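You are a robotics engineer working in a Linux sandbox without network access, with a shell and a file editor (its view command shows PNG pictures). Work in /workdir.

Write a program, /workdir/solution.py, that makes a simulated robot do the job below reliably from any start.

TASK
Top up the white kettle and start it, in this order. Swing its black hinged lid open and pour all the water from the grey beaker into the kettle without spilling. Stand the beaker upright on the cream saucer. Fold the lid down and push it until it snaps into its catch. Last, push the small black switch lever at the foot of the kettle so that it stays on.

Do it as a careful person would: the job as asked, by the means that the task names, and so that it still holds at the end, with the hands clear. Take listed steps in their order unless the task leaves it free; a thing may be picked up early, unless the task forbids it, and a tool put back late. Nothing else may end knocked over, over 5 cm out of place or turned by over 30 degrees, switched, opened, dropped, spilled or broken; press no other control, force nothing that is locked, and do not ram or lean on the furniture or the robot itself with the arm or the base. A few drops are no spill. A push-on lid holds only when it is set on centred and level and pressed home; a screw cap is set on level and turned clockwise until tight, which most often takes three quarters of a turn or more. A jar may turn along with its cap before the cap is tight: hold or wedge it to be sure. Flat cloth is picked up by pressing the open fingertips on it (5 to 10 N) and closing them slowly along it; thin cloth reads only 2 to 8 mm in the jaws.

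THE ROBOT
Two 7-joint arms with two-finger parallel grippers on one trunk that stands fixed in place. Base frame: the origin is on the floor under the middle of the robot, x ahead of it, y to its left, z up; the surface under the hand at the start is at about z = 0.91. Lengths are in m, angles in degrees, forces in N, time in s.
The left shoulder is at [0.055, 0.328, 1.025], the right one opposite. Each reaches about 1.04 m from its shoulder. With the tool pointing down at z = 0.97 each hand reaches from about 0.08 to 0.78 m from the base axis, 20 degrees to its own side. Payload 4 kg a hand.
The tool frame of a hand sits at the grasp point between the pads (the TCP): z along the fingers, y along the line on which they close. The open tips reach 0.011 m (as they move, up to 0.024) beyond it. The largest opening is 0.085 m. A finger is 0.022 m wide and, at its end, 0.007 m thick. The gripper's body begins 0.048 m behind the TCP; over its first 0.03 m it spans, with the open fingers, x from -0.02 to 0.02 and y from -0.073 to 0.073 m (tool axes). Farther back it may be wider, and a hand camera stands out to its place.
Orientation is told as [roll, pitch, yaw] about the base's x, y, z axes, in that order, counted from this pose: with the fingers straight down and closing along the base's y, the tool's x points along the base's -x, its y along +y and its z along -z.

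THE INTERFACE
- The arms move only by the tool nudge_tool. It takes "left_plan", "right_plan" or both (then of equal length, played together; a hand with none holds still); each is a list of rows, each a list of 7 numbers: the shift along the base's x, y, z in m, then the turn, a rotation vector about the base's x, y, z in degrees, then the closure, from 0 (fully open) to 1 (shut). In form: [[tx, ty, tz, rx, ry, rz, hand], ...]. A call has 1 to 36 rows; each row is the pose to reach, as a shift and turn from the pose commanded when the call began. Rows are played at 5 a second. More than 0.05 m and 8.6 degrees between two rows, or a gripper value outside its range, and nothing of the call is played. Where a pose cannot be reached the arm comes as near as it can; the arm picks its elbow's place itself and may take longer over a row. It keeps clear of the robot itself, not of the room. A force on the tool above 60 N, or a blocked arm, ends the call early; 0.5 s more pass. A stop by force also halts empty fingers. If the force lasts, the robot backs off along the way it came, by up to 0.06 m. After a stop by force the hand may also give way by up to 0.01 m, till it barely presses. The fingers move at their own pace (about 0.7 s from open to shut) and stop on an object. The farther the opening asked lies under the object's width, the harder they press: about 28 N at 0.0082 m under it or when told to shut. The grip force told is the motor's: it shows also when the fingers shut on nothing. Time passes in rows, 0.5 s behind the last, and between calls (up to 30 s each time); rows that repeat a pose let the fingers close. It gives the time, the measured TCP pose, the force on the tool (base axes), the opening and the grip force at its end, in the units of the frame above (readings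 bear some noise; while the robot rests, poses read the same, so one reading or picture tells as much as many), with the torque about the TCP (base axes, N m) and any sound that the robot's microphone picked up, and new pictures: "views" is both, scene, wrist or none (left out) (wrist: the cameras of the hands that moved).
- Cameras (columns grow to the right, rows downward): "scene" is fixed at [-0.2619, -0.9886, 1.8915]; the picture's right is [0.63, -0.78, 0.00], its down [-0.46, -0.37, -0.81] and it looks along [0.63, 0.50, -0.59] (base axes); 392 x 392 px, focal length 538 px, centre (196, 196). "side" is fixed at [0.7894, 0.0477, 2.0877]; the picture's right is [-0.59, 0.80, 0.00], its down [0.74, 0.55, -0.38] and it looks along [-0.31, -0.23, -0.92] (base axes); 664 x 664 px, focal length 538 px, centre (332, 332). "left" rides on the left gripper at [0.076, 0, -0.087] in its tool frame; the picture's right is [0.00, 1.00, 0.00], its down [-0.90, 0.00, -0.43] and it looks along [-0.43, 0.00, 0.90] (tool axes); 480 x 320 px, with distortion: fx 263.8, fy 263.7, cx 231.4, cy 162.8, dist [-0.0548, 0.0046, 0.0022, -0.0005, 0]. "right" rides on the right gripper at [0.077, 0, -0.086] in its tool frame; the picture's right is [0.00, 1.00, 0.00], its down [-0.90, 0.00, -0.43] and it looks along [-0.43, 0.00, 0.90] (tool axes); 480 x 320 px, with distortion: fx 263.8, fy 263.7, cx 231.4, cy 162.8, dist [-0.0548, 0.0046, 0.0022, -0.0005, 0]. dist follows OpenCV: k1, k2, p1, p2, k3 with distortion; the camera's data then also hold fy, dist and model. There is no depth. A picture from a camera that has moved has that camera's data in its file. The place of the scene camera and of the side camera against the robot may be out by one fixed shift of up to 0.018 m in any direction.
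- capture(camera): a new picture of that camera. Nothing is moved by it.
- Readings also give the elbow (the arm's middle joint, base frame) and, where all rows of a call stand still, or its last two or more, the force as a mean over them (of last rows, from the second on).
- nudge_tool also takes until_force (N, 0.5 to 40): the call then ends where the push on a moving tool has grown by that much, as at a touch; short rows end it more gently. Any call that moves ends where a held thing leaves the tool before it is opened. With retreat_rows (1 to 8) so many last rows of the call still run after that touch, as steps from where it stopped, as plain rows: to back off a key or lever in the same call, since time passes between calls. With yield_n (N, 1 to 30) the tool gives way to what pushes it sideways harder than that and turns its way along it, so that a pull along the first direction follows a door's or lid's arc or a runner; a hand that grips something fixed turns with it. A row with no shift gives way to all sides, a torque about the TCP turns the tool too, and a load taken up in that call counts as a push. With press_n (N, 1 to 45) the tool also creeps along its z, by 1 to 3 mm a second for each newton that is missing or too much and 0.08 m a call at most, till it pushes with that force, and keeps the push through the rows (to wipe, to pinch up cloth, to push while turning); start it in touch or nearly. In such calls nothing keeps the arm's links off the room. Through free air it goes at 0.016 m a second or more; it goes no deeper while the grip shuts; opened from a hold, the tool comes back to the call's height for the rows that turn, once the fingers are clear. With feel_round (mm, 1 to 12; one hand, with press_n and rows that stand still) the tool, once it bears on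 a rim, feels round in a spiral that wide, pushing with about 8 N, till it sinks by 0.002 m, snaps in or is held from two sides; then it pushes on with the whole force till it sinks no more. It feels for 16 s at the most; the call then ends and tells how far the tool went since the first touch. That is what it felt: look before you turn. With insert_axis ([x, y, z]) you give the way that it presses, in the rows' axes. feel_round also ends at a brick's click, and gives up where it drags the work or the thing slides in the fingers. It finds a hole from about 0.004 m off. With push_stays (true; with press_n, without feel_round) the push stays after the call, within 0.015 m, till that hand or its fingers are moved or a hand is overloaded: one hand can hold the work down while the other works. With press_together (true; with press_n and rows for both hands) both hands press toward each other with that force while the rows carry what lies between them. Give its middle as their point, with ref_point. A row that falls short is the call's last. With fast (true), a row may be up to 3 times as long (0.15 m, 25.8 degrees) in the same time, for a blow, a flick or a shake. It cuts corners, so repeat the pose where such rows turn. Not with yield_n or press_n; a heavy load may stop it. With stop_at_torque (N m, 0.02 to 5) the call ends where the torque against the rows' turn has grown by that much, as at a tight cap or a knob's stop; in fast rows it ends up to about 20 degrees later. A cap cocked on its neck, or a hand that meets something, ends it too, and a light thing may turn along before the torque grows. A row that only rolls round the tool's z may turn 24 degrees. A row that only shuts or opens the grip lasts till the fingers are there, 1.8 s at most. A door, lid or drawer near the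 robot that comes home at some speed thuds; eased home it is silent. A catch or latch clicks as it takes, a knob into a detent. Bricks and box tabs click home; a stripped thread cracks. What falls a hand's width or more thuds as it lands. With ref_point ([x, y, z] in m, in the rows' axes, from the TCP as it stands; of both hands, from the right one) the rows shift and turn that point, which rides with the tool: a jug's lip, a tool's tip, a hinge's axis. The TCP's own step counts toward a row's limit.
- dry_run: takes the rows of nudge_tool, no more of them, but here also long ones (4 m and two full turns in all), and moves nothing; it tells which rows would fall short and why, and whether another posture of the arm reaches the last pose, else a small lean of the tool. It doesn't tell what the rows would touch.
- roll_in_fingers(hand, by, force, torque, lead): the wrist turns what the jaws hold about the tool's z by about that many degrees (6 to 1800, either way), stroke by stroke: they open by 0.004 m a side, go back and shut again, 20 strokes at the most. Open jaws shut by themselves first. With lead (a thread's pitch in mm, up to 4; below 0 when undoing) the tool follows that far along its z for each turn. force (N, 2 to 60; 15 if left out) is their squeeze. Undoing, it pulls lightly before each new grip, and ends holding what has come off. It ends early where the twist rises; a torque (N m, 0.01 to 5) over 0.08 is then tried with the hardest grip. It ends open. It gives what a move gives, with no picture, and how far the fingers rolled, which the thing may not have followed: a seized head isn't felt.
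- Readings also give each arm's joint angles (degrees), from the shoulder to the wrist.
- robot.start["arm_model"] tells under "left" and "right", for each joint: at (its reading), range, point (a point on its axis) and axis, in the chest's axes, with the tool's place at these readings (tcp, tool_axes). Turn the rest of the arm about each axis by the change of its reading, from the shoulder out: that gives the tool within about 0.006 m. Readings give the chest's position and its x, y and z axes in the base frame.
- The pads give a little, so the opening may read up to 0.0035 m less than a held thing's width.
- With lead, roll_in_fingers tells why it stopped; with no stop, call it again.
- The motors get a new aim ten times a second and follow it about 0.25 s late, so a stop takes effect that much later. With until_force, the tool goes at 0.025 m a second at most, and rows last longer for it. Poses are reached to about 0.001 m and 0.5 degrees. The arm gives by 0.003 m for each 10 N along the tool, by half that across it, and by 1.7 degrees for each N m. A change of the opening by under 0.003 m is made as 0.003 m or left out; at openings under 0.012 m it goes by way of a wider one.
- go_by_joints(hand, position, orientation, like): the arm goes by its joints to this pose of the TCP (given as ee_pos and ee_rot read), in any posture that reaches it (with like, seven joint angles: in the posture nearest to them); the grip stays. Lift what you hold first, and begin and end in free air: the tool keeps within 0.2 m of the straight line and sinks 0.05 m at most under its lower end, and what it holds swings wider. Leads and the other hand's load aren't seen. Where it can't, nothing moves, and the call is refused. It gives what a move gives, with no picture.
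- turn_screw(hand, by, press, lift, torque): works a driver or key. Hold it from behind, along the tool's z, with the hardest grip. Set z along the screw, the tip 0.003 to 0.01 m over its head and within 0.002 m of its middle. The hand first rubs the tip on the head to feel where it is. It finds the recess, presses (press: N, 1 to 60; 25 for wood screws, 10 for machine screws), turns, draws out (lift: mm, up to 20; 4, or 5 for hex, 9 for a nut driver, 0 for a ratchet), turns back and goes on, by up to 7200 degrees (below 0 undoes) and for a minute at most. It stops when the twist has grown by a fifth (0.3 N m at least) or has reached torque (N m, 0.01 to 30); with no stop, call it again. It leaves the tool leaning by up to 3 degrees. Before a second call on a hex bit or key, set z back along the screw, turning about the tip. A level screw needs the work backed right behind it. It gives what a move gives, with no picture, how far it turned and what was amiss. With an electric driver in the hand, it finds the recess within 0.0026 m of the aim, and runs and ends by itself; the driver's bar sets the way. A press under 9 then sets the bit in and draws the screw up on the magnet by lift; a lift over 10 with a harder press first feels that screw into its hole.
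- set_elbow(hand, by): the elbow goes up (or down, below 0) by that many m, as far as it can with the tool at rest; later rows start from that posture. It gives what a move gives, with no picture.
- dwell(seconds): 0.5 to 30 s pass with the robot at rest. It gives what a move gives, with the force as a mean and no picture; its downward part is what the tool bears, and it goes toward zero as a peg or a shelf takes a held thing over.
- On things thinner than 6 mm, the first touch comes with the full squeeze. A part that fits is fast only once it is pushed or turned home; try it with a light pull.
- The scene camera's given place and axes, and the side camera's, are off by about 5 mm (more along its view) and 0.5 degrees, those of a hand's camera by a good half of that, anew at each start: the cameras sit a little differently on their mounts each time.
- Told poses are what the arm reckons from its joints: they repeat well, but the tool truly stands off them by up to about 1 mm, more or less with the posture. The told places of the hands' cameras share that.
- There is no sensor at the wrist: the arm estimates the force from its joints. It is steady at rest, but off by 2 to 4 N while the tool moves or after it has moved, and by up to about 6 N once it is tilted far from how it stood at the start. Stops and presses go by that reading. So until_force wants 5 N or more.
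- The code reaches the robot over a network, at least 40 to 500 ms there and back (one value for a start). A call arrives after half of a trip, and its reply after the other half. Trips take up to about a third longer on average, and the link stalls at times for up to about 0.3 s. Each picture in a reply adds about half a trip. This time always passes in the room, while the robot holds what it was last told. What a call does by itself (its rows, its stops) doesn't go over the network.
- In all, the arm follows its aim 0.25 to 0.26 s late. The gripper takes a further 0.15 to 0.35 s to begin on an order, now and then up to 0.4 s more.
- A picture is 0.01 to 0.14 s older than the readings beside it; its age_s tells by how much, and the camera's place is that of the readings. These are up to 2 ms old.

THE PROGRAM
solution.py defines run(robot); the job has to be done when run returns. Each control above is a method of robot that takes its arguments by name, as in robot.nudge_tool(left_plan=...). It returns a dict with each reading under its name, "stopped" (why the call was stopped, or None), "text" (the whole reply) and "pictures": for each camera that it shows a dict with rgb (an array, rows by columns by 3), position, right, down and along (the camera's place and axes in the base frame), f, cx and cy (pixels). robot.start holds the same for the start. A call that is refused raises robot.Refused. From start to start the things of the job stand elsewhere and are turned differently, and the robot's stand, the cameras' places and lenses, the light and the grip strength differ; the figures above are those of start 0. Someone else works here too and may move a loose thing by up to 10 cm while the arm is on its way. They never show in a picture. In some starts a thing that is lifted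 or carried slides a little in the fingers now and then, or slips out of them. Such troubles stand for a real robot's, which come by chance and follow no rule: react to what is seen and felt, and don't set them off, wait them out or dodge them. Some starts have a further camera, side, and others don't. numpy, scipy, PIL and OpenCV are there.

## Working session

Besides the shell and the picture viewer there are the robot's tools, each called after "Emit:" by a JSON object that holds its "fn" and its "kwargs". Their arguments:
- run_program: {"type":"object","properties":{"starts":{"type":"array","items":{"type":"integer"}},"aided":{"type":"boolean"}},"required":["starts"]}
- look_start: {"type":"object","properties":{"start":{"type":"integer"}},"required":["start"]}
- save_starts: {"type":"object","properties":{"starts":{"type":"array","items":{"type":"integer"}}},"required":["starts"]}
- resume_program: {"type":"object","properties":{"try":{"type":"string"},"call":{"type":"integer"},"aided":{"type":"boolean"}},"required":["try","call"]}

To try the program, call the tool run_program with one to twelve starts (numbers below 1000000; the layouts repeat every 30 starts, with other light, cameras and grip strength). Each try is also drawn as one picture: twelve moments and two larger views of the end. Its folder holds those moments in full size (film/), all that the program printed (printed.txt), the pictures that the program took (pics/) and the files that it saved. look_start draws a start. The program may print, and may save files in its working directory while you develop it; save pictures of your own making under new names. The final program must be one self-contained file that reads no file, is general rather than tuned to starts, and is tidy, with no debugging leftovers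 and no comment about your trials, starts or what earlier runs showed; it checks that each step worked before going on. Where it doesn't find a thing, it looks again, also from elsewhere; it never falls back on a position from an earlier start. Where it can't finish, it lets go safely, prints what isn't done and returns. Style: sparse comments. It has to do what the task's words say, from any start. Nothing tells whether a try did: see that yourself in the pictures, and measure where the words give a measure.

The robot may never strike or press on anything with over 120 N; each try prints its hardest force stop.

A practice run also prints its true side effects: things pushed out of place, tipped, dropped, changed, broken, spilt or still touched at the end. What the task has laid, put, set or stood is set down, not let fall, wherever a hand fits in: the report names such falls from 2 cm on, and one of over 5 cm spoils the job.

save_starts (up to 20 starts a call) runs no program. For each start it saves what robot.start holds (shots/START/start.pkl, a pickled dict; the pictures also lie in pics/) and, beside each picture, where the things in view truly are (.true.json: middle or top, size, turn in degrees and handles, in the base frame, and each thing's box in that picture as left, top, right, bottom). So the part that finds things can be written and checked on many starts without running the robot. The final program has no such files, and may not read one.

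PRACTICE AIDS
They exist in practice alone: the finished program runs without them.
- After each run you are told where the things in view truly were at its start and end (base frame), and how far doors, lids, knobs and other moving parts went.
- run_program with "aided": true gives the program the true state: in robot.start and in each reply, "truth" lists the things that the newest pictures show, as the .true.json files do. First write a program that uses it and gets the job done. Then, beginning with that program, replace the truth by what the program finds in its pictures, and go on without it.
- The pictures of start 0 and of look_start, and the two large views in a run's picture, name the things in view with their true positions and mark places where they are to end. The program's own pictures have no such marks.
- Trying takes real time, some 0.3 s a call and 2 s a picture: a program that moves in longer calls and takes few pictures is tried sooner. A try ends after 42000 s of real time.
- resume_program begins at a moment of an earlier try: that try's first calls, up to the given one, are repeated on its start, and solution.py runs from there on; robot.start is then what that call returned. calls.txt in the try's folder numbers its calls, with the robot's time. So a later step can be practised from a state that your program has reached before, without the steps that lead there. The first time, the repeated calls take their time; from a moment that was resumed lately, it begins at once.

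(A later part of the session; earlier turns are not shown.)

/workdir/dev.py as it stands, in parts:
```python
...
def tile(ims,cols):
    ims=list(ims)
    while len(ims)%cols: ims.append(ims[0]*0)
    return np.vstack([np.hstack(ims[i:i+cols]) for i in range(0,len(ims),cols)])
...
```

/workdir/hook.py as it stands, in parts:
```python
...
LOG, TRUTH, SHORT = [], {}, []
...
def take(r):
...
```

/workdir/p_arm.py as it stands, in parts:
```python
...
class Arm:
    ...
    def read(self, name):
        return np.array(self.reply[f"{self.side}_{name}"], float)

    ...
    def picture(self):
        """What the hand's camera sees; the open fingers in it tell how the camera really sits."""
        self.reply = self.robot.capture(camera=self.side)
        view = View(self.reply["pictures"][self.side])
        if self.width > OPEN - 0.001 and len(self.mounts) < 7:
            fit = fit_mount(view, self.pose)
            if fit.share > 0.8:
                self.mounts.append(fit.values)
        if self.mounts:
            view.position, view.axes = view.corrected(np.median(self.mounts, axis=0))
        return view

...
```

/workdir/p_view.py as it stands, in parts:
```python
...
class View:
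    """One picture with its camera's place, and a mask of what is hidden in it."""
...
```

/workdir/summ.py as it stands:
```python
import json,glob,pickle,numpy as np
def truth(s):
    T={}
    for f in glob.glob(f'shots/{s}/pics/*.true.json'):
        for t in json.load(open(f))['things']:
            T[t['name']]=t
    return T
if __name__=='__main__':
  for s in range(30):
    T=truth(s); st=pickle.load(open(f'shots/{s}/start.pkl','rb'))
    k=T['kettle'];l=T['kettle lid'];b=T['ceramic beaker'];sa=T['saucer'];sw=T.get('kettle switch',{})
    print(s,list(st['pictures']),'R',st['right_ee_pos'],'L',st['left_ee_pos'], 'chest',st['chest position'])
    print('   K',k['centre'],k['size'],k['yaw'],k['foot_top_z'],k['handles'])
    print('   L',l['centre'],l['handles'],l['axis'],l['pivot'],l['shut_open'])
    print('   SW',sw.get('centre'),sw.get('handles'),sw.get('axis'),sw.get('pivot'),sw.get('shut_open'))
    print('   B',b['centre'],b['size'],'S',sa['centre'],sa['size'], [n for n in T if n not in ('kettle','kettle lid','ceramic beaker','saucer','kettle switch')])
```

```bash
        self.opening = opening
        self.send([np.zeros(6)] * 4)

    def move(self, *poses, speed=0.16, spin=32.0, opening=None, **options):
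        """Through these poses, easing in and out (m/s, degrees/s). False where until_force ended it."""
        if opening is not None:
            self.opening = opening
        keys = [self.pose, *poses]
        spans = [max(length(b[0] - a[0]) / speed, np.degrees(length(turn_between(a[1], b[1]))) / spin, 1e-6)
                 for a, b in zip(keys, keys[1:])]
        times = np.r_[0, np.cumsum(spans)]
        calls = int(times[-1] / 6.3) + 1
        for call in range(calls):
            rise = np.minimum(np.arange(1, np.ceil(times[-1] / calls * 5) + 4) / 4, 1)
            pace = np.minimum(rise, rise[::-1])
            here, rows = self.pose, []
            for t in (call + np.cumsum(pace) / pace.sum()) * times[-1] / calls:
                i = min(np.searchsorted(times, t, "right") - 1, len(spans) - 1)
                p, R = blend(keys[i], keys[i + 1], min((t - times[i]) / spans[i], 1.0))
                rows.append(np.r_[p - here[0], np.degrees(turn_between(here[1], R))])
            self.send(rows, **options)
            if "until_force" in options:
                if self.reply["stopped"]:
                    return False
            elif self.reply["stopped"] or length(self.pose[0] - p) > 0.012 or length(turn_between(self.pose[1], R)) > 0.15:
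                raise Trouble(self.reply["stopped"] or "the arm fell short")
        return True

    def repost(self, pose, joints):
        angles = Rotation.from_matrix(pose[1] @ FINGERS_DOWN).as_euler("xyz", degrees=True)
        with contextlib.suppress(self.robot.Refused):
            self.reply = self.robot.go_by_joints(hand=self.side, position=pose[0].tolist(), orientation=angles.tolist(),
                                                 like=np.degrees(joints).tolist())

    def feel_down(self, pose):
        """Lowers the hand until it bears on something, and tells how far above this pose that is."""
        height = np.inf
        for _ in range(4):
            self.move(drawn_back(pose, 0, -0.009), speed=0.01, until_force=7)
            last, height = height, (self.pose[0] - pose[0])[2]
            if height < 0.003 or abs(height - last) < 0.002:
                break
            self.move(drawn_back(pose, 0, height + 0.005), speed=0.03)
        return height

    def push_home(self, pose, travel):
        """Pushes down from this pose, harder each time, until something clicks or has gone its travel."""
        clicks = self.clicks
        for force in (15, 25, 38):
            self.move(drawn_back(pose, 0, 0.008), speed=0.04)
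            self.move(drawn_back(pose, 0, -travel - 0.0003 * force), speed=0.01, until_force=force)
            if self.clicks > clicks or (pose[0] - self.pose[0])[2] > travel:
                break
E
sed -i 's/^import copy$/import contextlib\nimport copy/' p_core.py
cat > p_job.py <<'E'


# ---------------------------------------------------------------- the job

TRIES = 6
SURVEY = np.array([[-0.25, -0.1, 0], [-0.1, -0.25, 0], [-0.35, -0.25, 0], [-0.35, 0.05, 0], [-0.15, 0.1, 0]])


class Job:
    def __init__(self, robot):
        self.robot = robot
        self.arms = [Arm(robot, side) for side in ("left", "right")]
        self.arm = self.kettle = self.beaker = self.saucer = self.bottle = self.hold = None
        self.full = True

    # ------------------------------------------------------------ planning

    def obstacles(self):
        other = self.arms[self.arm is self.arms[0]]
        found = robot_obstacles(self.arm.chain, other.chain, other.joints) + kettle_obstacles(self.kettle)
        if self.bottle is not None:
            found.append(("bottle", post(self.bottle, BOTTLE_RADIUS, BOTTLE_TOP), 0.025))
        if self.saucer is not None:
            found.append(("saucer", post(self.saucer, SAUCER_RADIUS, SAUCER_RIM), 0.015))
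        if self.beaker is None:
            return found + [("beaker", block(self.kettle, [-0.5, -0.45, 0], [1, 0.2, 1.015]), 0.02)]
        return found + [("beaker", post(self.beaker.rim, BEAKER_RADIUS, self.beaker.rim[2] + 0.004), 0.03)]

    def around(self, point, span):
        way = bearing(point - self.arm.chain.shoulder)
        return way - span, way + span

    def prepare(self, build, ranges, rounds=7):
        """Finds the free values of a path and takes the arm to its first pose, by way of another posture if need be."""
        arm, search = self.arm, Search(self.arm.chain, self.obstacles())
        plan = search.best(build, ranges, arm.joints, rounds=rounds)
        for _ in range(3):
            if plan.worst > (0.15 if self.hold else 0.8) or (self.hold and self.full):
                break
            other = search.best(build, ranges, arm.joints, True, plan.values, rounds + 2)
            if other.worst > 0.15 and other.cost < plan.cost - 0.1:
                arm.repost(build(other.values)[0][0].pose, other.joints)
                plan = search.best(build, ranges, arm.joints, guess=other.values, rounds=rounds)
            if plan.worst > 0.3:
                break
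        if plan.worst < 0.15:
            raise Trouble(f"no clear path ({plan.why})")
        self.follow(build(plan.values)[0][0])
        return plan.values

    def follow(self, leg, speed=0.16):
        if self.hold:
            self.arm.move(leg.pose, speed=min(speed, 0.1), spin=25)
        else:
            self.arm.move(leg.pose, speed=speed, opening=leg.width)

    # ------------------------------------------------------------ looking

    def look(self):
        """The hand's view without the hand; with the beaker in it, this also tells how that is held now."""
        arm, view = self.arm, self.arm.picture()
        if self.hold:
            if arm.width < 0.06:
                raise Trouble("the beaker slipped out of the fingers")
            fit = fit_hold(view, arm.pose, self.hold)
            if fit.share > 0.28:
                self.hold = fit.values
            view = view.without([in_hand(arm.pose, self.hold, 1.06 * BEAKER_SHAPE)])
        return arm.mask_hand(view)

    def fixed_views(self):
        for name in set(self.robot.start["pictures"]) - {"left", "right"}:
            view = View(self.robot.capture(camera=name)["pictures"][name])
            for arm in self.arms:
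                middles, radii = arm.chain.balls(arm.joints[None], hand_balls(arm.width))
                view = view.without_balls(middles[0], radii)
            yield view

    def visit(self, point, pitch, aside=0.0):
        """The view of a point from the robot's side, or None where the camera can't be taken there."""
        if self.hold:
            upright = np.degrees(np.arcsin(-self.hold.axes[2, 2]))
            pitch = (upright, upright) if self.full else (upright + 15, upright + 35)
        ranges = dict(yaw=np.add(self.around(point, 60), aside), pitch=pitch, distance=(0.32, 0.45))

        def build(v):
            leg = loaded(view_pose(point, v, 2), self.hold) if self.hold else Leg(view_pose(point, v, 22))
            return [leg], ((v["yaw"] - ranges["yaw"].mean()) / 80) ** 2 + (2 * (v["distance"] - 0.38)) ** 2

        with contextlib.suppress(Trouble):
            self.prepare(build, ranges, 4)
            return self.look()

    def survey(self, view):
        """Notes where bottle, beaker and saucer stand, as far as this view shows them."""
        others = kettle_parts(self.kettle)
        bottle = find_bottle(view, self.kettle)
        if bottle is not None:
            self.bottle = bottle
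        if self.bottle is not None:
            others.append(self.bottle + BOTTLE_SHAPE)
        if not self.hold:
            self.beaker = find_beaker(view, self.kettle, others, self.saucer) or self.beaker
            if self.beaker:
                others.append(self.beaker.rim + 1.06 * BEAKER_SHAPE)
        saucer = find_saucer(view.without(others), self.kettle)
        if saucer is not None:
            self.saucer = saucer

    def locate(self, name, score, *first):
        """Looks for the beaker or the saucer: at given spots, where the fixed cameras hint at it, then all over the worktop."""
        hints = (spot for view in self.fixed_views()
                 for spot in likely_spots(score, view.without(kettle_parts(self.kettle)), self.kettle, 0.1, 1))
        spots = itertools.chain(first, self.kettle.at(SURVEY[:1]), hints, self.kettle.at(SURVEY[1:]))
        while getattr(self, name) is None:
            spot = next(spots, None)
            if spot is None:
                raise Trouble(f"the {name} is not to be seen")
            view = self.visit(level(spot, SAUCER_RIM), (30, 60))
            if view:
                self.survey(view)

    def glances(self):
        """Pictures of the room: from the fixed cameras, then with each hand raised and turned about."""
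        yield list(self.fixed_views())
        for arm in [] if self.hold else self.arms:
            for yaw in (-45, 0, 45):
                pose = level(arm.chain.shoulder + 0.33 * heading(yaw / 3), 1.35), aim(yaw, 60, 180)
                plan = Search(arm.chain, []).best(lambda v: ([Leg(pose)], 0.0), {}, arm.joints, True)
                arm.move(drawn_back(arm.pose, 0, max(1.25 - arm.pose[0][2], 0)))
                arm.repost(pose, plan.joints)
                yield [arm.mask_hand(arm.picture()), *self.fixed_views()]

    def kettle_guesses(self):
        if self.kettle:
            yield self.kettle
        for views in self.glances():
            for spot in peaks(lambda spots: kettle_score(views, spots), grid([0.6, 0], 0.9, 0.012), 1.1, 1):
                yield Kettle(*spot[:2], kettle_yaw(views, spot), lid=self.kettle.lid if self.kettle else 0.0)

    def locate_kettle(self):
        for guess in self.kettle_guesses():
            self.kettle = guess
            if not self.hold:
                self.arm = min(self.arms, key=lambda arm: length(arm.chain.shoulder - guess.origin))
            for aside in (0, -30, 30):
                view = self.visit(guess.at(1.03 * UP), (15, 30), aside)
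                kettle = view and (measure_kettle(view, guess) or find_kettle(view, guess))
                if kettle:
                    self.kettle = kettle
                    return self.survey(view)
        raise Trouble("the kettle is not to be seen")

    def check_kettle(self):
        """Makes sure that kettle and lid stand as expected, and refines their place where the view is good."""
        view = self.look()
        if self.beaker and not self.hold:
            view = view.without([self.beaker.rim + 1.06 * BEAKER_SHAPE])
        fit = fit_kettle(view, self.kettle)
        seen = Kettle(*fit.values)
        shift = length(seen.on_lid(KNOB, seen.lid) - self.kettle.on_lid(KNOB, self.kettle.lid))
        if fit.count >= 15 and (fit.share < 0.5 or shift > 0.025 or stands_open(view, seen) != (seen.lid > 45)):
            raise Trouble("the kettle or its lid is not where it should be")
        if fit.share > 0.7 and fit.count > 140:
            self.kettle = seen
        return view

    def approach(self, build, ranges):
        """Follows a path at the kettle to its second pose, looking from both. Gives its free values."""
        v = self.prepare(build, ranges)
        self.check_kettle()
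        self.follow(build(v)[0][1])
        self.check_kettle()
        return v

    # ------------------------------------------------------------ the lid

    def pry_lid(self):
        """Eases the lid out of its catch; the palm holds the kettle down meanwhile."""
        def build(v):
            legs = pry_legs(self.kettle, v) + swing_legs(self.kettle, v, LID_AJAR, LID_OPEN)
            return legs, knob_cost(v) + ((v["pry"] - 65) / 40) ** 2

        v = self.approach(build, dict(pry=(35, 70), **KNOB_RANGES))
        arm, kettle, legs = self.arm, self.kettle, pry_legs(self.kettle, v)
        self.follow(legs[2])
        arm.move(pry_pose(kettle, v, 0, 0.008), speed=0.05)
        height = arm.feel_down(pry_pose(kettle, v))
        if abs(height) > 0.005:
            raise Trouble("the palm did not come to rest on the lid")
        self.grip_knob()
        arm.move(*[pry_pose(kettle, v, a, min(height, 0.001) - 0.002) for a in (1, 5, PRY_ANGLE)], speed=0.02, spin=6)
        arm.move(pry_pose(kettle, v, LID_AJAR, 0.003), speed=0.02, spin=10)
        arm.grip(KNOB_GAP)
        arm.move(*[leg.pose for leg in legs[4:]])

    def grip_knob(self):
        self.arm.grip(0)
        if abs(self.arm.width - KNOB_WIDTH) > 0.006:
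            raise Trouble("the fingers missed the lid's knob")

    def swing_lid(self, end):
        v = self.approach(lambda v: (swing_legs(self.kettle, v, self.kettle.lid, end), knob_cost(v)), KNOB_RANGES)
        arm, kettle = self.arm, self.kettle
        legs = swing_legs(kettle, v, kettle.lid, end)
        self.follow(legs[2], 0.06)
        self.grip_knob()
        if kettle.lid < 8 and not arm.move(knob_pose(kettle, v, 8), speed=0.01, spin=10, until_force=7):
            raise Trouble("the lid is still in its catch")
        arm.move(*[leg.pose for leg in legs[3:-2]], speed=0.05, spin=25)
        arm.grip(KNOB_GAP)
        kettle.lid = LID_OPEN if end > 45 else LID_AJAR
        self.follow(legs[-2], 0.08)
        self.follow(legs[-1])
        self.survey(self.check_kettle())

    def open_lid(self):
        if self.kettle.lid < 20:
            self.pry_lid()
        if self.kettle.lid < LID_OPEN - 8:
            self.swing_lid(LID_OPEN - 2)
        if self.kettle.lid < LID_OPEN - 8:
            raise Trouble("the lid does not stay open")

    def shut_lid(self):
        arm, clicks = self.arm, self.arm.clicks
        if self.kettle.lid > 10:
            self.swing_lid(LID_AJAR + 1)
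        v = self.approach(lambda v: (press_legs(self.kettle, v), knob_cost(v)), KNOB_RANGES)
        legs = press_legs(self.kettle, v)
        self.follow(legs[2])
        arm.push_home(legs[3].pose, 0.012)
        arm.move(legs[2].pose, legs[1].pose, speed=0.08)
        self.follow(legs[0])
        self.check_kettle()
        if self.kettle.lid > (LID_AJAR if arm.clicks > clicks else LID_AJAR / 2):
            raise Trouble("the lid has not snapped into its catch")

    # ------------------------------------------------------------ the beaker

    def fetch_beaker(self):
        """Grips and lifts the beaker, in a way that suits what is still to be done with it."""
        self.locate("beaker", beaker_score)
        self.locate("saucer", saucer_score)
        arm, rim = self.arm, self.beaker.rim
        ranges = dict(yaw=self.around(rim, 110), pitch=(12, 32), set_yaw=self.around(self.saucer, 90), **POUR_RANGES)

        def build(v):
            legs, hold = fetch_legs(rim, v)
            legs += pour_legs(self.kettle, v, hold) if self.full else []
            return legs + place_legs(self.saucer, v, hold), 3 * v["height"]

        v = self.prepare(build, ranges, 10)
        for step, speed in ((1, 0.16), (2, 0.05)):
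            self.beaker = None
            self.survey(self.look())
            if not self.beaker or length(self.beaker.rim - rim) > 0.015:
                raise Trouble("the beaker is not where it was")
            legs, hold = fetch_legs(self.beaker.rim, v)
            self.follow(legs[step], speed)
        arm.grip(0)
        if abs(arm.width - 2 * BEAKER_RADIUS) > 0.005:
            self.beaker = None
            raise Trouble("the fingers missed the beaker")
        self.hold = hold
        self.follow(legs[3], 0.08)
        self.look()

    def tip_beaker(self, v):
        arm, tilts = self.arm, np.linspace(0, FULL_TILT, 12)
        poses = [pour_pose(self.kettle, v, self.hold, tilt) for tilt in tilts]
        arm.move(poses[0], speed=0.05, spin=15)
        try:
            arm.move(*poses[1:])
            self.robot.dwell(seconds=2.0)
            self.look()
        finally:
            reached = np.degrees(np.arccos((arm.pose[1] @ self.hold.axes)[2, 2]))
            arm.move(*[pose for pose, tilt in zip(poses[1:], tilts[1:]) if tilt < reached - 5][::-1], poses[0])
        if reached < FULL_TILT - 10:
            raise Trouble("the beaker was not tipped far enough")

    def pour(self):
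        if not self.hold:
            self.fetch_beaker()
        v = self.approach(lambda v: (pour_legs(self.kettle, v, self.hold), 3 * v["height"]), POUR_RANGES)
        self.tip_beaker(v)
        if water_line(self.look(), self.arm.pose, self.hold) > 2.0:
            self.tip_beaker(v)
        self.follow(pour_legs(self.kettle, v, self.hold)[-1])
        self.full = False

    def set_down(self, spot, slack):
        arm = self.arm
        v = self.prepare(lambda v: (place_legs(spot, v, self.hold), 0.0), dict(set_yaw=self.around(spot, 120)))
        self.look()
        legs = place_legs(spot, v, self.hold)
        arm.move(legs[0].pose, drawn_back(legs[1].pose, 0, 0.02), speed=0.08)
        if abs(arm.feel_down(legs[1].pose)) > slack:
            self.follow(legs[0])
            raise Trouble("the beaker did not touch down where it should")
        arm.grip(OPEN)
        self.hold, self.beaker = None, Beaker(spot + BEAKER_HEIGHT * UP, UP)
        arm.move(legs[2].pose, legs[3].pose, speed=0.08)

    def beaker_is_on_saucer(self):
        spot, self.beaker = self.beaker.rim if self.beaker else self.saucer, None
        self.survey(self.look())
        self.locate("beaker", beaker_score, spot)
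        self.saucer = None
        self.survey(self.look())
        self.locate("saucer", saucer_score, spot)
        self.survey(self.look())
        foot = self.beaker.rim - BEAKER_HEIGHT * self.beaker.axis
        return length(foot - self.saucer) < 0.018 and self.beaker.axis[2] > np.cos(np.radians(8))

    def stand_beaker(self):
        if not self.hold:
            if self.beaker_is_on_saucer():
                return
            self.fetch_beaker()
        spot, self.saucer = self.saucer, None
        self.locate("saucer", saucer_score, spot)
        self.set_down(self.saucer, 0.005)
        if not self.beaker_is_on_saucer():
            raise Trouble("the beaker does not stand on the middle of the saucer")

    # ------------------------------------------------------------ the switch

    def switch_on(self):
        def build(v):
            return lever_legs(self.kettle, v), ((v["pitch"] - 55) / 50) ** 2 + ((v["yaw"] - 30) / 100) ** 2 + (v["roll"] / 50) ** 2

        v = self.approach(build, LEVER_RANGES)
        legs, lit = lever_legs(self.kettle, v), False
        self.follow(legs[2])
        self.arm.push_home(legs[3].pose, 0.0065)
        self.follow(legs[2], 0.05)
        for leg in (legs[1], legs[0]):
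            self.follow(leg)
            lit |= lamp_is_lit(self.look(), self.kettle)
        if not lit:
            raise Trouble("the switch does not stay on")

    def let_go(self):
        """Puts a held beaker back, or else opens the fingers, and draws the hand away."""
        arm = self.arm
        if self.hold:
            arm.grip(0)
            if arm.width > 0.06:
                return self.set_down(self.beaker.rim - BEAKER_HEIGHT * UP, 0.008)
            self.hold = self.beaker = None
            arm.move(drawn_back(arm.pose, 0, 0.1))
        elif arm:
            arm.grip(min(arm.width + 0.025, OPEN))
            arm.move(drawn_back(arm.pose, 0, 0.02), drawn_back(arm.pose, 0.08, 0.08), speed=0.08)

    def attempt(self, step):
        """Does a step, beginning it anew with a fresh look where it goes wrong. Gives the last trouble, if none worked."""
        trouble = None
        for _ in range(TRIES):
            try:
                if trouble or not self.kettle:
                    self.locate_kettle()
                return step()
            except (Trouble, self.robot.Refused) as why:
                trouble = str(why)
                with contextlib.suppress(Trouble, self.robot.Refused):
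                    self.let_go()
        return trouble


def run(robot):
    job = Job(robot)
    steps = [("open the lid", job.open_lid), ("pour the water", job.pour), ("stand the beaker on the saucer", job.stand_beaker),
             ("shut the lid", job.shut_lid), ("switch the kettle on", job.switch_on)]
    for done, (_, step) in enumerate(steps):
        trouble = job.attempt(step)
        if trouble:
            print(f"Stopped: {trouble}. Not done: {', '.join(name for name, _ in steps[done:])}.")
            return
    print("Done: the kettle is topped up, shut and on, and the beaker stands on the saucer.")
E
python3 - <<'E'
def sub(f,a,b):
    s=open(f).read();assert s.count(a)==1,(f,a,s.count(a));open(f,'w').write(s.replace(a,b))
sub('p_core.py','import copy\n','import copy\nimport itertools\n')
s=open('p_core.py').read()
a=s.index('def kettle_obstacles');b=s.index('def hand_balls')
s=s[:a]+'''def kettle_obstacles(k):
    """(name, distance function, clearance wanted) for the kettle and the corner that it stands in."""
    normal = k.axes @ turn(X, k.lid) @ UP
    return [("counter", lambda p: p[..., 2] - COUNTER, 0.02),
            ("wall", block(k, [0.15, -2, 0], [1, 2, 3]), 0.03),
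            ("shelf", block(k, [-0.035, -2, 1.41], [1, 2, 3]), 0.04),
            ("tap", block(k, [-0.11, -0.61, 0], [1, -0.5, 1.3]), 0.04),
            ("iron", block(k, [-0.4, 0.27, 0], [1, 0.6, 1.04]), 0.04),
            ("body", post(k.origin, 0.0705, MOUTH, 0.1), 0.018),
            ("body", rod(k.at([0, 0.05, 1.105]), k.at([0, 0.07, 1.112]), 0.012), 0.018),
            ("lever", post(k.origin, 0.091, 0.934), 0.015),
            ("lever", rod(k.at(LEVER_PAD - 0.04 * LEVER_OUT), k.at(LEVER_PAD), 0.013), 0.02),
            ("handle", rod(k.at([0, -0.06, 1.103]), k.at([0, -0.115, 1.1]), 0.015), 0.015),
            ("handle", rod(k.at([0, -0.117, 1.1]), k.at([0, -0.12, 0.98]), 0.018), 0.015),
            ("lid", cylinder(k.on_lid([0, 0, 1.126], k.lid), normal, 0.058, 0.008), 0.02),
            ("lid", cylinder(k.on_lid(KNOB, k.lid), normal, 0.011, 0.005), 0.02)]


'''+s[b:]
open('p_core.py','w').write(s)
E
cat > hook.py <<'E'


# ================= DEV HOOK (not part of the final program)
import pickle, time, traceback
np.set_printoptions(suppress=True, linewidth=220, precision=3)
LOG, TRUTH, SHORT = [], {}, []
OUT = open('out.txt', 'w', buffering=1)
JOB = None
STD = ('clock', 'left_', 'right_', 'chest', 'right joints', 'left joints')
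def log(*a): print('%6.1f' % max(x.reply['clock'] for x in JOB.arms), *a, file=OUT)
def note(*a): log('!!', *a); SHORT.append(' '.join(map(str, a))[:110])
def true_kettle():
    l = TRUTH['kettle lid']; y = (TRUTH['kettle']['yaw'] + 90 + bearing(np.array(l['axis']))) / 2
    return Kettle(*(l['pivot'] - Kettle(0, 0, y).at(HINGE))[:2], y, lid=l['now'])
LAST = {}
def take(r):
    for t in r.get('truth', []):
        if t['centre'][2] < 1.4: TRUTH[t['name']] = t
    for n in ('kettle', 'saucer', 'ceramic beaker'):
        if n in TRUTH:
            p = np.array(TRUTH[n]['centre'])
            if n in LAST and length(p - LAST[n]) > 0.004 and not (n == 'ceramic beaker' and (JOB.hold or LAST.get('held'))):
                (note if length(p - LAST[n]) > 0.012 else log)('TRUE MOVE', n, ((p - LAST[n]) * 1000).round())
            LAST[n] = p
    if any(t['name'] == 'ceramic beaker' for t in r.get('truth', [])): LAST['held'] = bool(JOB.hold)
def wrap(cls, name, before=None, after=None):
    f = getattr(cls, name)
    def g(self, *a, **k):
        if before: before(self, *a, **k)
        r = f(self, *a, **k)
        if after: after(self, r, *a, **k)
        return r
    setattr(cls, name, g)
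def caller(): return '/'.join(f.name for f in traceback.extract_stack() if f.name not in ('g', 'caller', '<lambda>', 'run', 'attempt', 'pic_after', '<module>') and f.name in {**Job.__dict__})
def pic_after(a, view):
    take(a.reply); LOG.append((caller(), a.side, view.picture, a.pose, a.width, dict(TRUTH), a.joints, np.median(a.mounts, 0) if a.mounts else np.zeros(6), JOB.hold))
    log('  pic', len(LOG) - 1, LOG[-1][0])
wrap(Arm, 'picture', after=pic_after)
def send_after(a, r, rows, **o):
    x = ' | '.join(l for l in a.reply['text'].split('\n') if not l.startswith(STD))
    if x or o: log('    send', o, 'p', a.pose[0], 'F', a.read('contact_force'), 'w', a.width, x[:150])
    if 'out of reach' in x: note('reach', x[-110:])
wrap(Arm, 'send', after=send_after)
def repost_after(a, r, pose, q):
    d = np.degrees(np.abs(a.joints - q).max()); (note if d > 40 else log)('    repost off by %.0f' % d, 'miss %.3f' % length(a.pose[0] - pose[0]), a.reply['stopped'] or '')
wrap(Arm, 'repost', after=repost_after)
wrap(Arm, 'feel_down', after=lambda a, r, *x: log('    touch at %.1f mm' % (r * 1000)))
wrap(Arm, 'push_home', after=lambda a, r, pose, t: log('    pushed to %.1f mm' % ((a.pose[0] - pose[0])[2] * 1000)))
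wrap(Search, 'best', after=lambda s, pl, *a, **k: log('    plan', 'repost' if len(a) > 3 and a[3] else 'direct', 'cost %.2f worst %.2f' % (pl.cost, pl.worst), pl.why, {n: round(float(v), 3 if abs(v) < 1 else 0) for n, v in pl.values.items()}, np.degrees(pl.joints).round().astype(int)))
_fk = fit_kettle
def fit_kettle(view, guess):
    f = _fk(view, guess); s = ''
    if 'kettle lid' in TRUTH and 'kettle' in TRUTH:
        k = true_kettle(); s = 'err', ((f.values - [*k.origin[:2], k.yaw, 0, k.lid]) * [1000, 1000, 1, 1000, 1]).round(1), 'tilt', TRUTH['kettle']['tilt']
    log('    kettle share %.2f n %d lid %.1f' % (f.share, f.count, f.values[4]), *s); return f
_fh = fit_hold
def fit_hold(view, pose, hold):
    f = _fh(view, pose, hold); s = ''
    if 'ceramic beaker' in TRUTH:
        B = TRUTH['ceramic beaker']; s = 'err', ((in_hand(pose, f.values, -BEAKER_HEIGHT / 2 * UP) - B['centre']) * 1000).round(1), 'true tilt', B['tilt']
    log('    hold share %.2f' % f.share, 'rim', (f.values.rim * 1000).round(1), 'tilt %.1f' % np.degrees(np.arccos((pose[1] @ f.values.axes)[2, 2])), *s); return f
_wl = water_line
def water_line(*a):
    r = _wl(*a); log('    water line %.2f' % r); return r if POUR else 0
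def survey_after(j, r, view):
    e = lambda p, n: None if p is None else (level(p - TRUTH[n]['centre'], 0)[:2] * 1000).round(1) if n in TRUTH else p
    log('    survey beaker', j.beaker and e(j.beaker.rim, 'ceramic beaker'), j.beaker and 'z %.4f tilt %.1f' % (j.beaker.rim[2], np.degrees(np.arccos(min(j.beaker.axis[2], 1)))), 'saucer', e(j.saucer, 'saucer'), 'bottle', None if j.bottle is None else ((j.bottle - j.kettle.origin) @ j.kettle.axes)[:2])
wrap(Job, 'survey', after=survey_after)
for _n in ('locate_kettle', 'pry_lid', 'swing_lid', 'shut_lid', 'fetch_beaker', 'tip_beaker', 'pour', 'set_down', 'stand_beaker', 'switch_on', 'let_go', 'visit'):
    wrap(Job, _n, before=lambda j, *a, _n=_n, **k: log('==', _n))
def _ti(self, *a):
    Exception.__init__(self, *a); note('TROUBLE', *a, '@', caller())
Trouble.__init__ = _ti
def _init(j, r, robot):
    global JOB
    JOB = j; take(robot.start)
wrap(Job, '__init__', after=_init)
def dry_tip(j, v):
    a = j.arm; here = a.pose; t = np.linspace(0, FULL_TILT, 12)
    rows = [[*map(float, np.r_[p - here[0], np.degrees(turn_between(here[1], R))]), 1.0] for p, R in (pour_pose(j.kettle, v, j.hold, x) for x in np.r_[t, t[::-1]])]
    x = j.robot.dry_run(**{a.side + '_plan': rows})['text']
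    (note if 'would fall short' in x else log)('dry pour:', x[:200].replace('\n', ' '))
if not POUR: Job.tip_beaker = dry_tip
_run = run
def run(robot):
    t0 = time.time()
    try: _run(robot)
    finally:
        pickle.dump(LOG, open('log.pkl', 'wb'))
        print('clock', max(x.reply['clock'] for x in JOB.arms), 'real %.0f' % (time.time() - t0), *SHORT[:12], sep='\n' if SHORT else ' ')
E
cat > mk.sh <<'E'
#!/bin/bash
# mk.sh final | dev0 (no pour) | dev1 (pour)
cd /workdir
cat p_core.py p_paths.py p_view.py p_find.py p_fit.py p_arm.py p_job.py > solution.py
if [ "$1" != final ]; then echo "POUR = ${1:3:1}" >> solution.py; cat hook.py $2 >> solution.py; fi
python3 -m py_compile solution.py && wc -l solution.py
E
chmod +x mk.sh; ./mk.sh dev0; python3 -m pyflakes solution.py 2>&1 | head
```

```text
1512 solution.py
python3.13: No module named pyflakes
```

```bash
cd /workdir && ./mk.sh dev0 && ls runs | tail -3
```

```text
1512 solution.py
013_start20
013_start24
013_start3
```

Emit:
{"fn": "run_program", "kwargs": {"starts": [0], "aided": true}}

```text
start 0: the program crashed; ended at 8 s after 4 calls; force stops 0; side effects: none; picture: runs/014_start0/film.png
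truly, at the start (base frame, m): kettle lid middle [0.796, -0.492, 1.125], turned to -0.0 degrees (shut 0.0, open 82.0); ceramic beaker middle [0.395, -0.364, 0.958], turned -43.0 degrees; kettle middle [0.775, -0.512, 1.024], turned -135.0 degrees; saucer middle [0.581, -0.307, 0.92], turned -72.0 degrees; kettle switch middle [0.69, -0.46, 0.948], turned to 0.0 degrees (shut 0.0, open 14.0); handkerchief middle [0.349, 0.467, 0.88], its own corners [[0.355, 0.331, 0.88], [0.483, 0.468, 0.88], [0.345, 0.596, 0.881], [0.218, 0.459, 0.881]], 100% lying open; linen napkin middle [0.548, 0.265, 0.88], its own corners [[0.548, 0.067, 0.88], [0.746, 0.265, 0.88], [0.548, 0.463, 0.88], [0.35, 0.265, 0.88]], 100% lying open; ironing board middle [0.562, 0.251, 0.439], turned 135.0 degrees; top drawer middle [0.589, -0.423, 0.78], slid to 0.0 (shut 0.0, open 0.475)
truly, at the end (base frame, m): kettle lid middle [0.796, -0.492, 1.125], turned to -0.0 degrees (shut 0.0, open 82.0); ceramic beaker middle [0.395, -0.364, 0.958], turned -43.0 degrees; kettle middle [0.775, -0.512, 1.024], turned -135.0 degrees; saucer middle [0.581, -0.307, 0.92], turned -72.0 degrees; kettle switch middle [0.69, -0.46, 0.948], turned to 0.0 degrees (shut 0.0, open 14.0); lid middle [0.686, -0.686, 1.12], turned -135.0 degrees; handkerchief middle [0.349, 0.467, 0.88], its own corners [[0.355, 0.331, 0.88], [0.483, 0.468, 0.88], [0.345, 0.596, 0.881], [0.218, 0.459, 0.881]], 100% lying open; linen napkin middle [0.548, 0.265, 0.88], its own corners [[0.548, 0.067, 0.88], [0.746, 0.265, 0.88], [0.548, 0.463, 0.88], [0.35, 0.265, 0.88]], 100% lying open; tea box middle [0.691, -0.617, 1.473], turned -138.0 degrees; tea box middle [0.791, -0.516, 1.473], turned -135.0 degrees; water bottle middle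 [0.686, -0.686, 1.016], turned -135.0 degrees; kettle base middle [0.798, -0.489, 0.921], turned -135.0 degrees; tea box middle [0.59, -0.717, 1.473], turned -136.0 degrees; tea box middle [0.89, -0.417, 1.473], turned -134.0 degrees; kettle plug middle [0.967, -0.571, 1.1], turned -135.0 degrees; ironing board middle [0.562, 0.251, 0.439], turned 135.0 degrees
truly, parts that move: kettle lid turns from 0 (shut) to 82 (open) degrees: -0 at the start, -0 to -0 on the way, -0 at the end; kettle switch turns from 0 (shut) to 14 (open) degrees: 0 at the start, 0 to 0 on the way, 0 at the end; top drawer slides from 0 (shut) to 475 (open) mm: 0 at the start, 0 to 0 on the way, 0 at the end
Traceback (most recent call last):
  File "solution.py", line 1509, in run
    try: _run(robot)
         ~~~~^^^^^^^
  File "solution.py", line 1417, in run
    trouble = job.attempt(step)
  File "solution.py", line 1403, in attempt
    self.locate_kettle()
    ~~~~~~~~~~~~~~~~~~^^
  File "solution.py", line 1452, in g
    r = f(self, *a, **k)
  File "solution.py", line 1186, in locate_kettle
    view = self.visit(guess.at(1.03 * UP), (15, 30), aside)
  File "solution.py", line 1452, in g
    r = f(self, *a, **k)
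  File "solution.py", line 1131, in visit
    return self.look()
           ~~~~~~~~~^^
  File "solution.py", line 1100, in look
    arm, view = self.arm, self.arm.picture()
                          ~~~~~~~~~~~~~~~~^^
  File "solution.py", line 1452, in g
    r = f(self, *a, **k)
  File "solution.py", line 969, in picture
    if self.width > OPEN - 0.001 and len(self.mounts) < 7:
       ^^^^^^^^^^
  File "solution.py", line 963, in width
    return float(self.read("grip_width"))
                 ~~~~~~~~~^^^^^^^^^^^^^^
  File "solution.py", line 951, in read
    return np.array(self.reply[f"{self.side}_{name}"], float)
                    ~~~~~~~~~~^^^^^^^^^^^^^^^^^^^^^^^
KeyError: 'right_grip_width'

During handling of the above exception, another exception occurred:

Traceback (most recent call last):
  File "solution.py", line 1512, in run
    print('clock', max(x.reply['clock'] for x in JOB.arms), 'real %.0f' % (time.time() - t0), *SHORT[:12], sep='\n' if SHORT else ' ')
                   ~~~^^^^^^^^^^^^^^^^^^^^^^^^^^^^^^^^^^^^
  File "solution.py", line 1512, in <genexpr>
    print('clock', max(x.reply['clock'] for x in JOB.arms), 'real %.0f' % (time.time() - t0), *SHORT[:12], sep='\n' if SHORT else ' ')
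                       ~~~~~~~^^^^^^^^^
KeyError: 'clock'
```

```bash
cd /workdir && python3 - <<'E'
def sub(f,a,b):
    s=open(f).read();assert s.count(a)==1,(f,a,s.count(a));open(f,'w').write(s.replace(a,b))
sub('p_arm.py','''        self.reply = self.robot.capture(camera=self.side)
        view = View(self.reply["pictures"][self.side])
''','''        view = View(self.robot.capture(camera=self.side)["pictures"][self.side])
''')
sub('hook.py','''    take(a.reply); LOG''','''    LOG''')
sub('hook.py','''    t0 = time.time()
''','''    t0 = time.time(); cap = robot.capture
    def capture(**k):
        r = cap(**k); take(r); return r
    robot.capture = capture
''')
E
./mk.sh dev0
```

```text
1514 solution.py
```

Emit:
{"fn": "run_program", "kwargs": {"starts": [0], "aided": true}}

```text
start 0: the program crashed; ended at 457 s after 145 calls; force stops 0; side effects: none; picture: runs/015_start0/film.png
truly, at the start (base frame, m): kettle lid middle [0.796, -0.492, 1.125], turned to -0.0 degrees (shut 0.0, open 82.0); ceramic beaker middle [0.395, -0.364, 0.958], turned -43.0 degrees; kettle middle [0.775, -0.512, 1.024], turned -135.0 degrees; saucer middle [0.581, -0.307, 0.92], turned -72.0 degrees; kettle switch middle [0.69, -0.46, 0.948], turned to 0.0 degrees (shut 0.0, open 14.0); handkerchief middle [0.349, 0.467, 0.88], its own corners [[0.355, 0.331, 0.88], [0.483, 0.468, 0.88], [0.345, 0.596, 0.881], [0.218, 0.459, 0.881]], 100% lying open; linen napkin middle [0.548, 0.265, 0.88], its own corners [[0.548, 0.067, 0.88], [0.746, 0.265, 0.88], [0.548, 0.463, 0.88], [0.35, 0.265, 0.88]], 100% lying open; ironing board middle [0.562, 0.251, 0.439], turned 135.0 degrees; top drawer middle [0.589, -0.423, 0.78], slid to 0.0 (shut 0.0, open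 0.475)
truly, at the end (base frame, m): kettle lid middle [0.767, -0.524, 1.181], turned to 75.6 degrees (shut 0.0, open 82.0); ceramic beaker middle [0.399, -0.365, 0.958], turned -38.0 degrees; kettle middle [0.778, -0.512, 1.024], turned -132.0 degrees; saucer middle [0.581, -0.307, 0.92], turned -72.0 degrees; kettle switch middle [0.69, -0.465, 0.948], turned to 0.0 degrees (shut 0.0, open 14.0); handkerchief middle [0.349, 0.467, 0.88], its own corners [[0.355, 0.331, 0.88], [0.483, 0.468, 0.88], [0.345, 0.596, 0.881], [0.218, 0.459, 0.881]], 100% lying open; linen napkin middle [0.548, 0.265, 0.88], its own corners [[0.548, 0.067, 0.88], [0.746, 0.265, 0.88], [0.548, 0.463, 0.88], [0.35, 0.265, 0.88]], 100% lying open; ironing board middle [0.562, 0.251, 0.439], turned 135.0 degrees
truly, parts that move: kettle lid turns from 0 (shut) to 82 (open) degrees: -0 at the start, -0 to 76.6 on the way, 75.6 at the end; kettle switch turns from 0 (shut) to 14 (open) degrees: 0 at the start, 0 to 0 on the way, 0 at the end; top drawer slides from 0 (shut) to 475 (open) mm: 0 at the start, 0 to 0 on the way, 0 at the end; second drawer slides from 0 (shut) to 475 (open) mm: 0 at the start, 0 to 0 on the way, 0 at the end
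Stopped: the kettle or its lid is not where it should be. Not done: pour the water, stand the beaker on the saucer, shut the lid, switch the kettle on.
Traceback (most recent call last):
  File "solution.py", line 1513, in run
    pickle.dump(LOG, open('log.pkl', 'wb'))
    ~~~~~~~~~~~^^^^^^^^^^^^^^^^^^^^^^^^^^^^
_pickle.PicklingError: Can't pickle <class '<run_path>.Hold'>: import of module '<run_path>' failed
```

```bash
cd /workdir && sed -i 's/np.zeros(6), JOB.hold))/np.zeros(6), JOB.hold and tuple(JOB.hold)))/' hook.py && cut -c1-230 runs/015_start0/out.txt | head -110
```

```text
   0.0 == locate_kettle
   0.0 == visit
   0.0     plan direct cost 0.00 worst 1.00 reach {'yaw': -12.0, 'pitch': 30.0, 'distance': 0.375} [-108  -17  -81   90  -17   93 -154]
   8.0   pic 0 locate_kettle/visit/look
   8.0     kettle share 0.91 n 330 lid -0.6 err [-1.3  1.3  0.1 -0.4 -0.6] tilt 0
   8.0     survey beaker None None saucer None bottle [ 0.053 -0.215]
   8.0 == pry_lid
   8.0     plan direct cost 43.74 worst -9.12 reach {'pry': 68.0, 'yaw': 16.0, 'pitch': 26.0} [-87  17 -93 102  61  27 -50]
   8.0     plan repost cost 0.49 worst 0.47 straight wrist {'pry': 58.0, 'yaw': 26.0, 'pitch': 41.0} [-34  17 -45  67  37  57 -32]
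  17.5     repost off by 3 miss 0.001 
  17.5     plan direct cost 0.50 worst 0.49 straight wrist {'pry': 54.0, 'yaw': 20.0, 'pitch': 45.0} [-32  17 -42  67  35  57 -31]
  21.4   pic 1 open_lid/pry_lid/approach/check_kettle/look
  21.4     kettle share 0.89 n 309 lid -1.3 err [-0.6  1.2 -0.2 -0.9 -1.3] tilt 0
  25.1   pic 2 open_lid/pry_lid/approach/check_kettle/look
  25.1     kettle share 0.89 n 36 lid 0.0 err [-2.2 -1.1  1.5 -0.3  0. ] tilt 0
  31.7     send {'until_force': 7} p [ 0.795 -0.481  1.147] F [-1.6  0.5  2. ] w 0.0403 stopped in row 9 (right hand): the force on the tool changed by as much as was asked; the commanded pose now lies on the row's line, as far al
  31.7     touch at 0.7 mm
  45.1 == swing_lid
  45.1     plan direct cost 0.14 worst 0.91 straight wrist {'yaw': -23.0, 'pitch': 19.0} [ -8  19 -13  56  26  65 -31]
  49.8   pic 3 open_lid/swing_lid/approach/check_kettle/look
  49.8     kettle share 0.82 n 331 lid 1.5 err [ 0.5  1.6  0.1 -0.6 -1.4] tilt 0
  52.5   pic 4 open_lid/swing_lid/approach/check_kettle/look
  52.5     kettle share 0.84 n 211 lid 2.4 err [ 0.2  2.4  0.4  0.7 -0.5] tilt 0
  59.7     send {'until_force': 7} p [ 0.798 -0.467  1.167] F [-3.3  0.9 -3.5] w 0.0235 
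  73.1   pic 5 open_lid/swing_lid/check_kettle/look
  73.1     kettle share 0.88 n 320 lid 75.6 err [ 0.4  0.5 -0.4 -1.4  0. ] tilt 0
  73.1     survey beaker None None saucer None bottle [ 0.04 -0.21]
  73.1 == pour
  73.1 == fetch_beaker
  73.1 == visit
  73.1     plan direct cost 0.03 worst 0.86 reach {'yaw': -17.0, 'pitch': 60.0, 'distance': 0.387} [ 29  47   4  38  69  94 -87]
  77.4   pic 6 pour/fetch_beaker/locate/visit/look
  77.4     survey beaker [-1.3  0.9] z 1.0034 tilt 0.0 saucer [-0.6  0.2] bottle [ 0.04 -0.21]
  77.4     plan direct cost 1.26 worst 0.21 joint range {'yaw': -62.0, 'pitch': 25.0, 'set_yaw': -43.0, 'way': 43.0, 'way_end': 1.0, 'lean': 43.0, 'height': 0.06} [  4  -7   3  92  10  66 -19]
  77.4     plan repost cost 0.94 worst 0.39 joint range {'yaw': -86.0, 'pitch': 22.0, 'set_yaw': -48.0, 'way': 30.0, 'way_end': -3.0, 'lean': 39.0, 'height': 0.055} [  57   26   13   92   44  109 -133]
 102.6     repost off by 0 miss 0.001 
 102.6     plan direct cost 0.40 worst 0.54 joint range {'yaw': -63.0, 'pitch': 18.0, 'set_yaw': -57.0, 'way': 31.0, 'way_end': -0.903, 'lean': 39.0, 'height': 0.059} [  57   26   13   93   44  109 -132]
 112.7   pic 7 pour/fetch_beaker/look
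 112.7     survey beaker [ 1.1 -0.7] z 1.0038 tilt 0.0 saucer [1.5 0.3] bottle [ 0.04 -0.21]
 115.4   pic 8 pour/fetch_beaker/look
 115.4     survey beaker [ 0.9 -1.1] z 1.0047 tilt 0.0 saucer [ 0.5 -0.3] bottle [ 0.04 -0.21]
 123.8   pic 9 pour/fetch_beaker/look
 123.8     hold share 0.38 rim [30.5  0.  -6.6] tilt 0.1 err [ 0.4 -0.2  0. ] true tilt 0
 123.8     plan direct cost 0.19 worst 0.89 lid {'way': 31.0, 'way_end': -1.0, 'lean': 40.0, 'height': 0.057} [  58   17   11  127   61   84 -146]
 132.4   pic 10 pour/approach/check_kettle/look
 132.4     hold share 0.32 rim [30.3  0.1 -6.9] tilt 0.3 err [ 0.3 -0.8 -0.4] true tilt 0
 132.4     kettle share 0.85 n 102 lid 76.1 err [ 0.1  1.9 -0.  -0.6  0.5] tilt 0
 132.4 !! TROUBLE the kettle or its lid is not where it should be @ pour/approach/check_kettle
 132.4 == let_go
 134.3 == set_down
 134.3     plan direct cost 0.16 worst 0.59 joint range {'set_yaw': -65.0} [ 37  28  15  75  68  70 -97]
 140.5   pic 11 let_go/set_down/look
 140.5     hold share 0.38 rim [30.1  0.1 -6.5] tilt 0.2 err [ 0.1 -1.1 -0.2] true tilt 0
 146.4     send {'until_force': 7} p [ 0.395 -0.362  0.974] F [-2.3  0.5 -2.2] w 0.0716 stopped in row 14 (right hand): the force on the tool changed by as much as was asked; the commanded pose now lies on the row's line, as far a
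 146.4     touch at 0.3 mm
 152.6 == locate_kettle
 152.6 == visit
 152.6     plan direct cost 0.01 worst 0.90 joint range {'yaw': -17.0, 'pitch': 22.0, 'distance': 0.388} [  67   13    7  111   53  105 -134]
 156.0   pic 12 locate_kettle/visit/look
 156.0     kettle share 0.87 n 317 lid 76.0 err [-0.8  0.6 -0.1 -0.6  0.4] tilt 0
 156.0     survey beaker [-0.1 -0.1] z 1.0047 tilt 0.0 saucer [ 0.5 -0.3] bottle [ 0.036 -0.217]
 156.0 == pour
 156.0 == fetch_beaker
 156.0     plan direct cost 0.26 worst 0.75 joint range {'yaw': -67.0, 'pitch': 18.0, 'set_yaw': -72.0, 'way': 30.0, 'way_end': -3.0, 'lean': 41.0, 'height': 0.055} [  50  -10   46  122  101   23 -103]
 156.0     plan repost cost 0.21 worst 0.89 joint range {'yaw': -71.0, 'pitch': 18.0, 'set_yaw': -74.0, 'way': 30.0, 'way_end': 4.0, 'lean': 40.0, 'height': 0.058} [  79   20   29  108   48   99 -132]
 177.3   pic 13 pour/fetch_beaker/look
 177.3     survey beaker [ 0.6 -0.9] z 1.0037 tilt 0.0 saucer [ 0.5 -0.3] bottle [ 0.036 -0.217]
 180.0   pic 14 pour/fetch_beaker/look
 180.0     survey beaker [ 0.5 -0.8] z 1.0043 tilt 0.0 saucer [0.4 0.1] bottle [ 0.036 -0.217]
 188.0   pic 15 pour/fetch_beaker/look
 188.0     hold share 0.37 rim [31.2 -0.  -7.4] tilt 0.5 err [ 0.6 -0.8  0.2] true tilt 0
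 188.0     plan direct cost 0.19 worst 0.91 lid {'way': 32.0, 'way_end': 2.0, 'lean': 40.0, 'height': 0.057} [  60   19   17  125   59   84 -144]
 196.8   pic 16 pour/approach/check_kettle/look
 196.8     hold share 0.32 rim [30.3  0.2 -7.5] tilt 0.4 err [ 0.5 -0.1 -0.3] true tilt 0
 196.8     kettle share 0.84 n 105 lid 75.9 err [-0.5  2.4 -0.  -0.7  0.3] tilt 0
 196.8 !! TROUBLE the kettle or its lid is not where it should be @ pour/approach/check_kettle
 196.8 == let_go
 198.8 == set_down
 198.8     plan direct cost 0.11 worst 0.67 joint range {'set_yaw': -65.0} [ 40  27  21  77  66  67 -96]
 205.0   pic 17 let_go/set_down/look
 205.0     hold share 0.38 rim [31.   0.2 -7.5] tilt 0.3 err [-0.1 -0.7  0.1] true tilt 1
 211.0     send {'until_force': 7} p [ 0.396 -0.364  0.974] F [-1.6  2.4 -1.7] w 0.0708 stopped in row 14 (right hand): the force on the tool changed by as much as was asked; the commanded pose now lies on the row's line, as far a
 211.0     touch at 1.0 mm
 217.2 == locate_kettle
 217.2 == visit
 217.2     plan direct cost 0.00 worst 1.00 joint range {'yaw': -16.0, 'pitch': 22.0, 'distance': 0.387} [  71   14   13  111   52  104 -134]
 220.5   pic 18 locate_kettle/visit/look
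 220.5     kettle share 0.87 n 315 lid 75.9 err [-0.6  0.4 -0.1 -0.5  0.3] tilt 0
 220.5     survey beaker [-0.5  0.2] z 1.0043 tilt 0.0 saucer [0.4 0.1] bottle [ 0.041 -0.218]
 220.5 == pour
 220.5 == fetch_beaker
 220.5     plan direct cost 0.76 worst 0.34 straight wrist {'yaw': -70.0, 'pitch': 16.0, 'set_yaw': -60.0, 'way': 24.0, 'way_end': 11.0, 'lean': 20.0, 'height': 0.06} [ 52 -10  48 121  97  23 -98]
 220.5     plan repost cost 0.22 worst 0.82 lid {'yaw': -71.0, 'pitch': 17.0, 'set_yaw': -74.0, 'way': 36.0, 'way_end': -2.0, 'lean': 42.0, 'height': 0.052} [  79   21   29  108   48   99 -132]
 243.1     repost off by 1 miss 0.000 
 243.1     plan direct cost 0.20 worst 0.85 lid {'yaw': -71.0, 'pitch': 17.0, 'set_yaw': -51.0, 'way': 38.0, 'way_end': -2.0, 'lean': 43.0, 'height': 0.052} [  79   21   28  108   48   99 -133]
 252.3   pic 19 pour/fetch_beaker/look
 252.3     survey beaker [ 0.2 -0.4] z 1.0039 tilt 0.0 saucer [0.4 0.1] bottle [ 0.041 -0.218]
 255.0   pic 20 pour/fetch_beaker/look
 255.0     survey beaker [-0.  -0.5] z 1.0045 tilt 0.0 saucer [0.4 0.1] bottle [ 0.041 -0.218]
 263.0   pic 21 pour/fetch_beaker/look
 263.0     hold share 0.37 rim [30.5  0.1 -6.3] tilt 0.3 err [-0.4 -0.8  0.1] true tilt 0
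 263.0     plan direct cost 0.18 worst 0.93 lid {'way': 32.0, 'way_end': -0.334, 'lean': 40.0, 'height': 0.058} [  70   24   32  122   55   81 -141]
 271.9   pic 22 pour/approach/check_kettle/look
 271.9     hold share 0.32 rim [30.6  0.2 -7.3] tilt 0.2 err [ 0.1 -0.4 -1. ] true tilt 0
 271.9     kettle share 0.82 n 98 lid 75.9 err [-0.5  2.4 -0.  -0.6  0.3] tilt 0
 271.9 !! TROUBLE the kettle or its lid is not where it should be @ pour/approach/check_kettle
 271.9 == let_go
 273.9 == set_down
 273.9     plan direct cost 0.05 worst 0.77 joint range {'set_yaw': -68.0} [ 46  28  31  78  63  63 -96]
 280.1   pic 23 let_go/set_down/look
```

```bash
cd /workdir && ls runs/015_start0/pics | grep png | head -14; python3 -c "
import cv2,glob
from dev import tile
f=sorted(x for x in glob.glob('runs/015_start0/pics/*right.png'))
cv2.imwrite('v/a.png',tile([cv2.imread(f[i]) for i in (1,2,3,6,7,8,10,11)],4));print(f[:12])"
```

```text
000_left.png
000_right.png
000_scene.png
000_side.png
001_side.png
002_scene.png
005_right.png
009_right.png
012_right.png
025_right.png
028_right.png
039_right.png
042_right.png
047_right.png
['runs/015_start0/pics/000_right.png', 'runs/015_start0/pics/005_right.png', 'runs/015_start0/pics/009_right.png', 'runs/015_start0/pics/012_right.png', 'runs/015_start0/pics/025_right.png', 'runs/015_start0/pics/028_right.png', 'runs/015_start0/pics/039_right.png', 'runs/015_start0/pics/042_right.png', 'runs/015_start0/pics/047_right.png', 'runs/015_start0/pics/049_right.png', 'runs/015_start0/pics/054_right.png', 'runs/015_start0/pics/057_right.png']
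```

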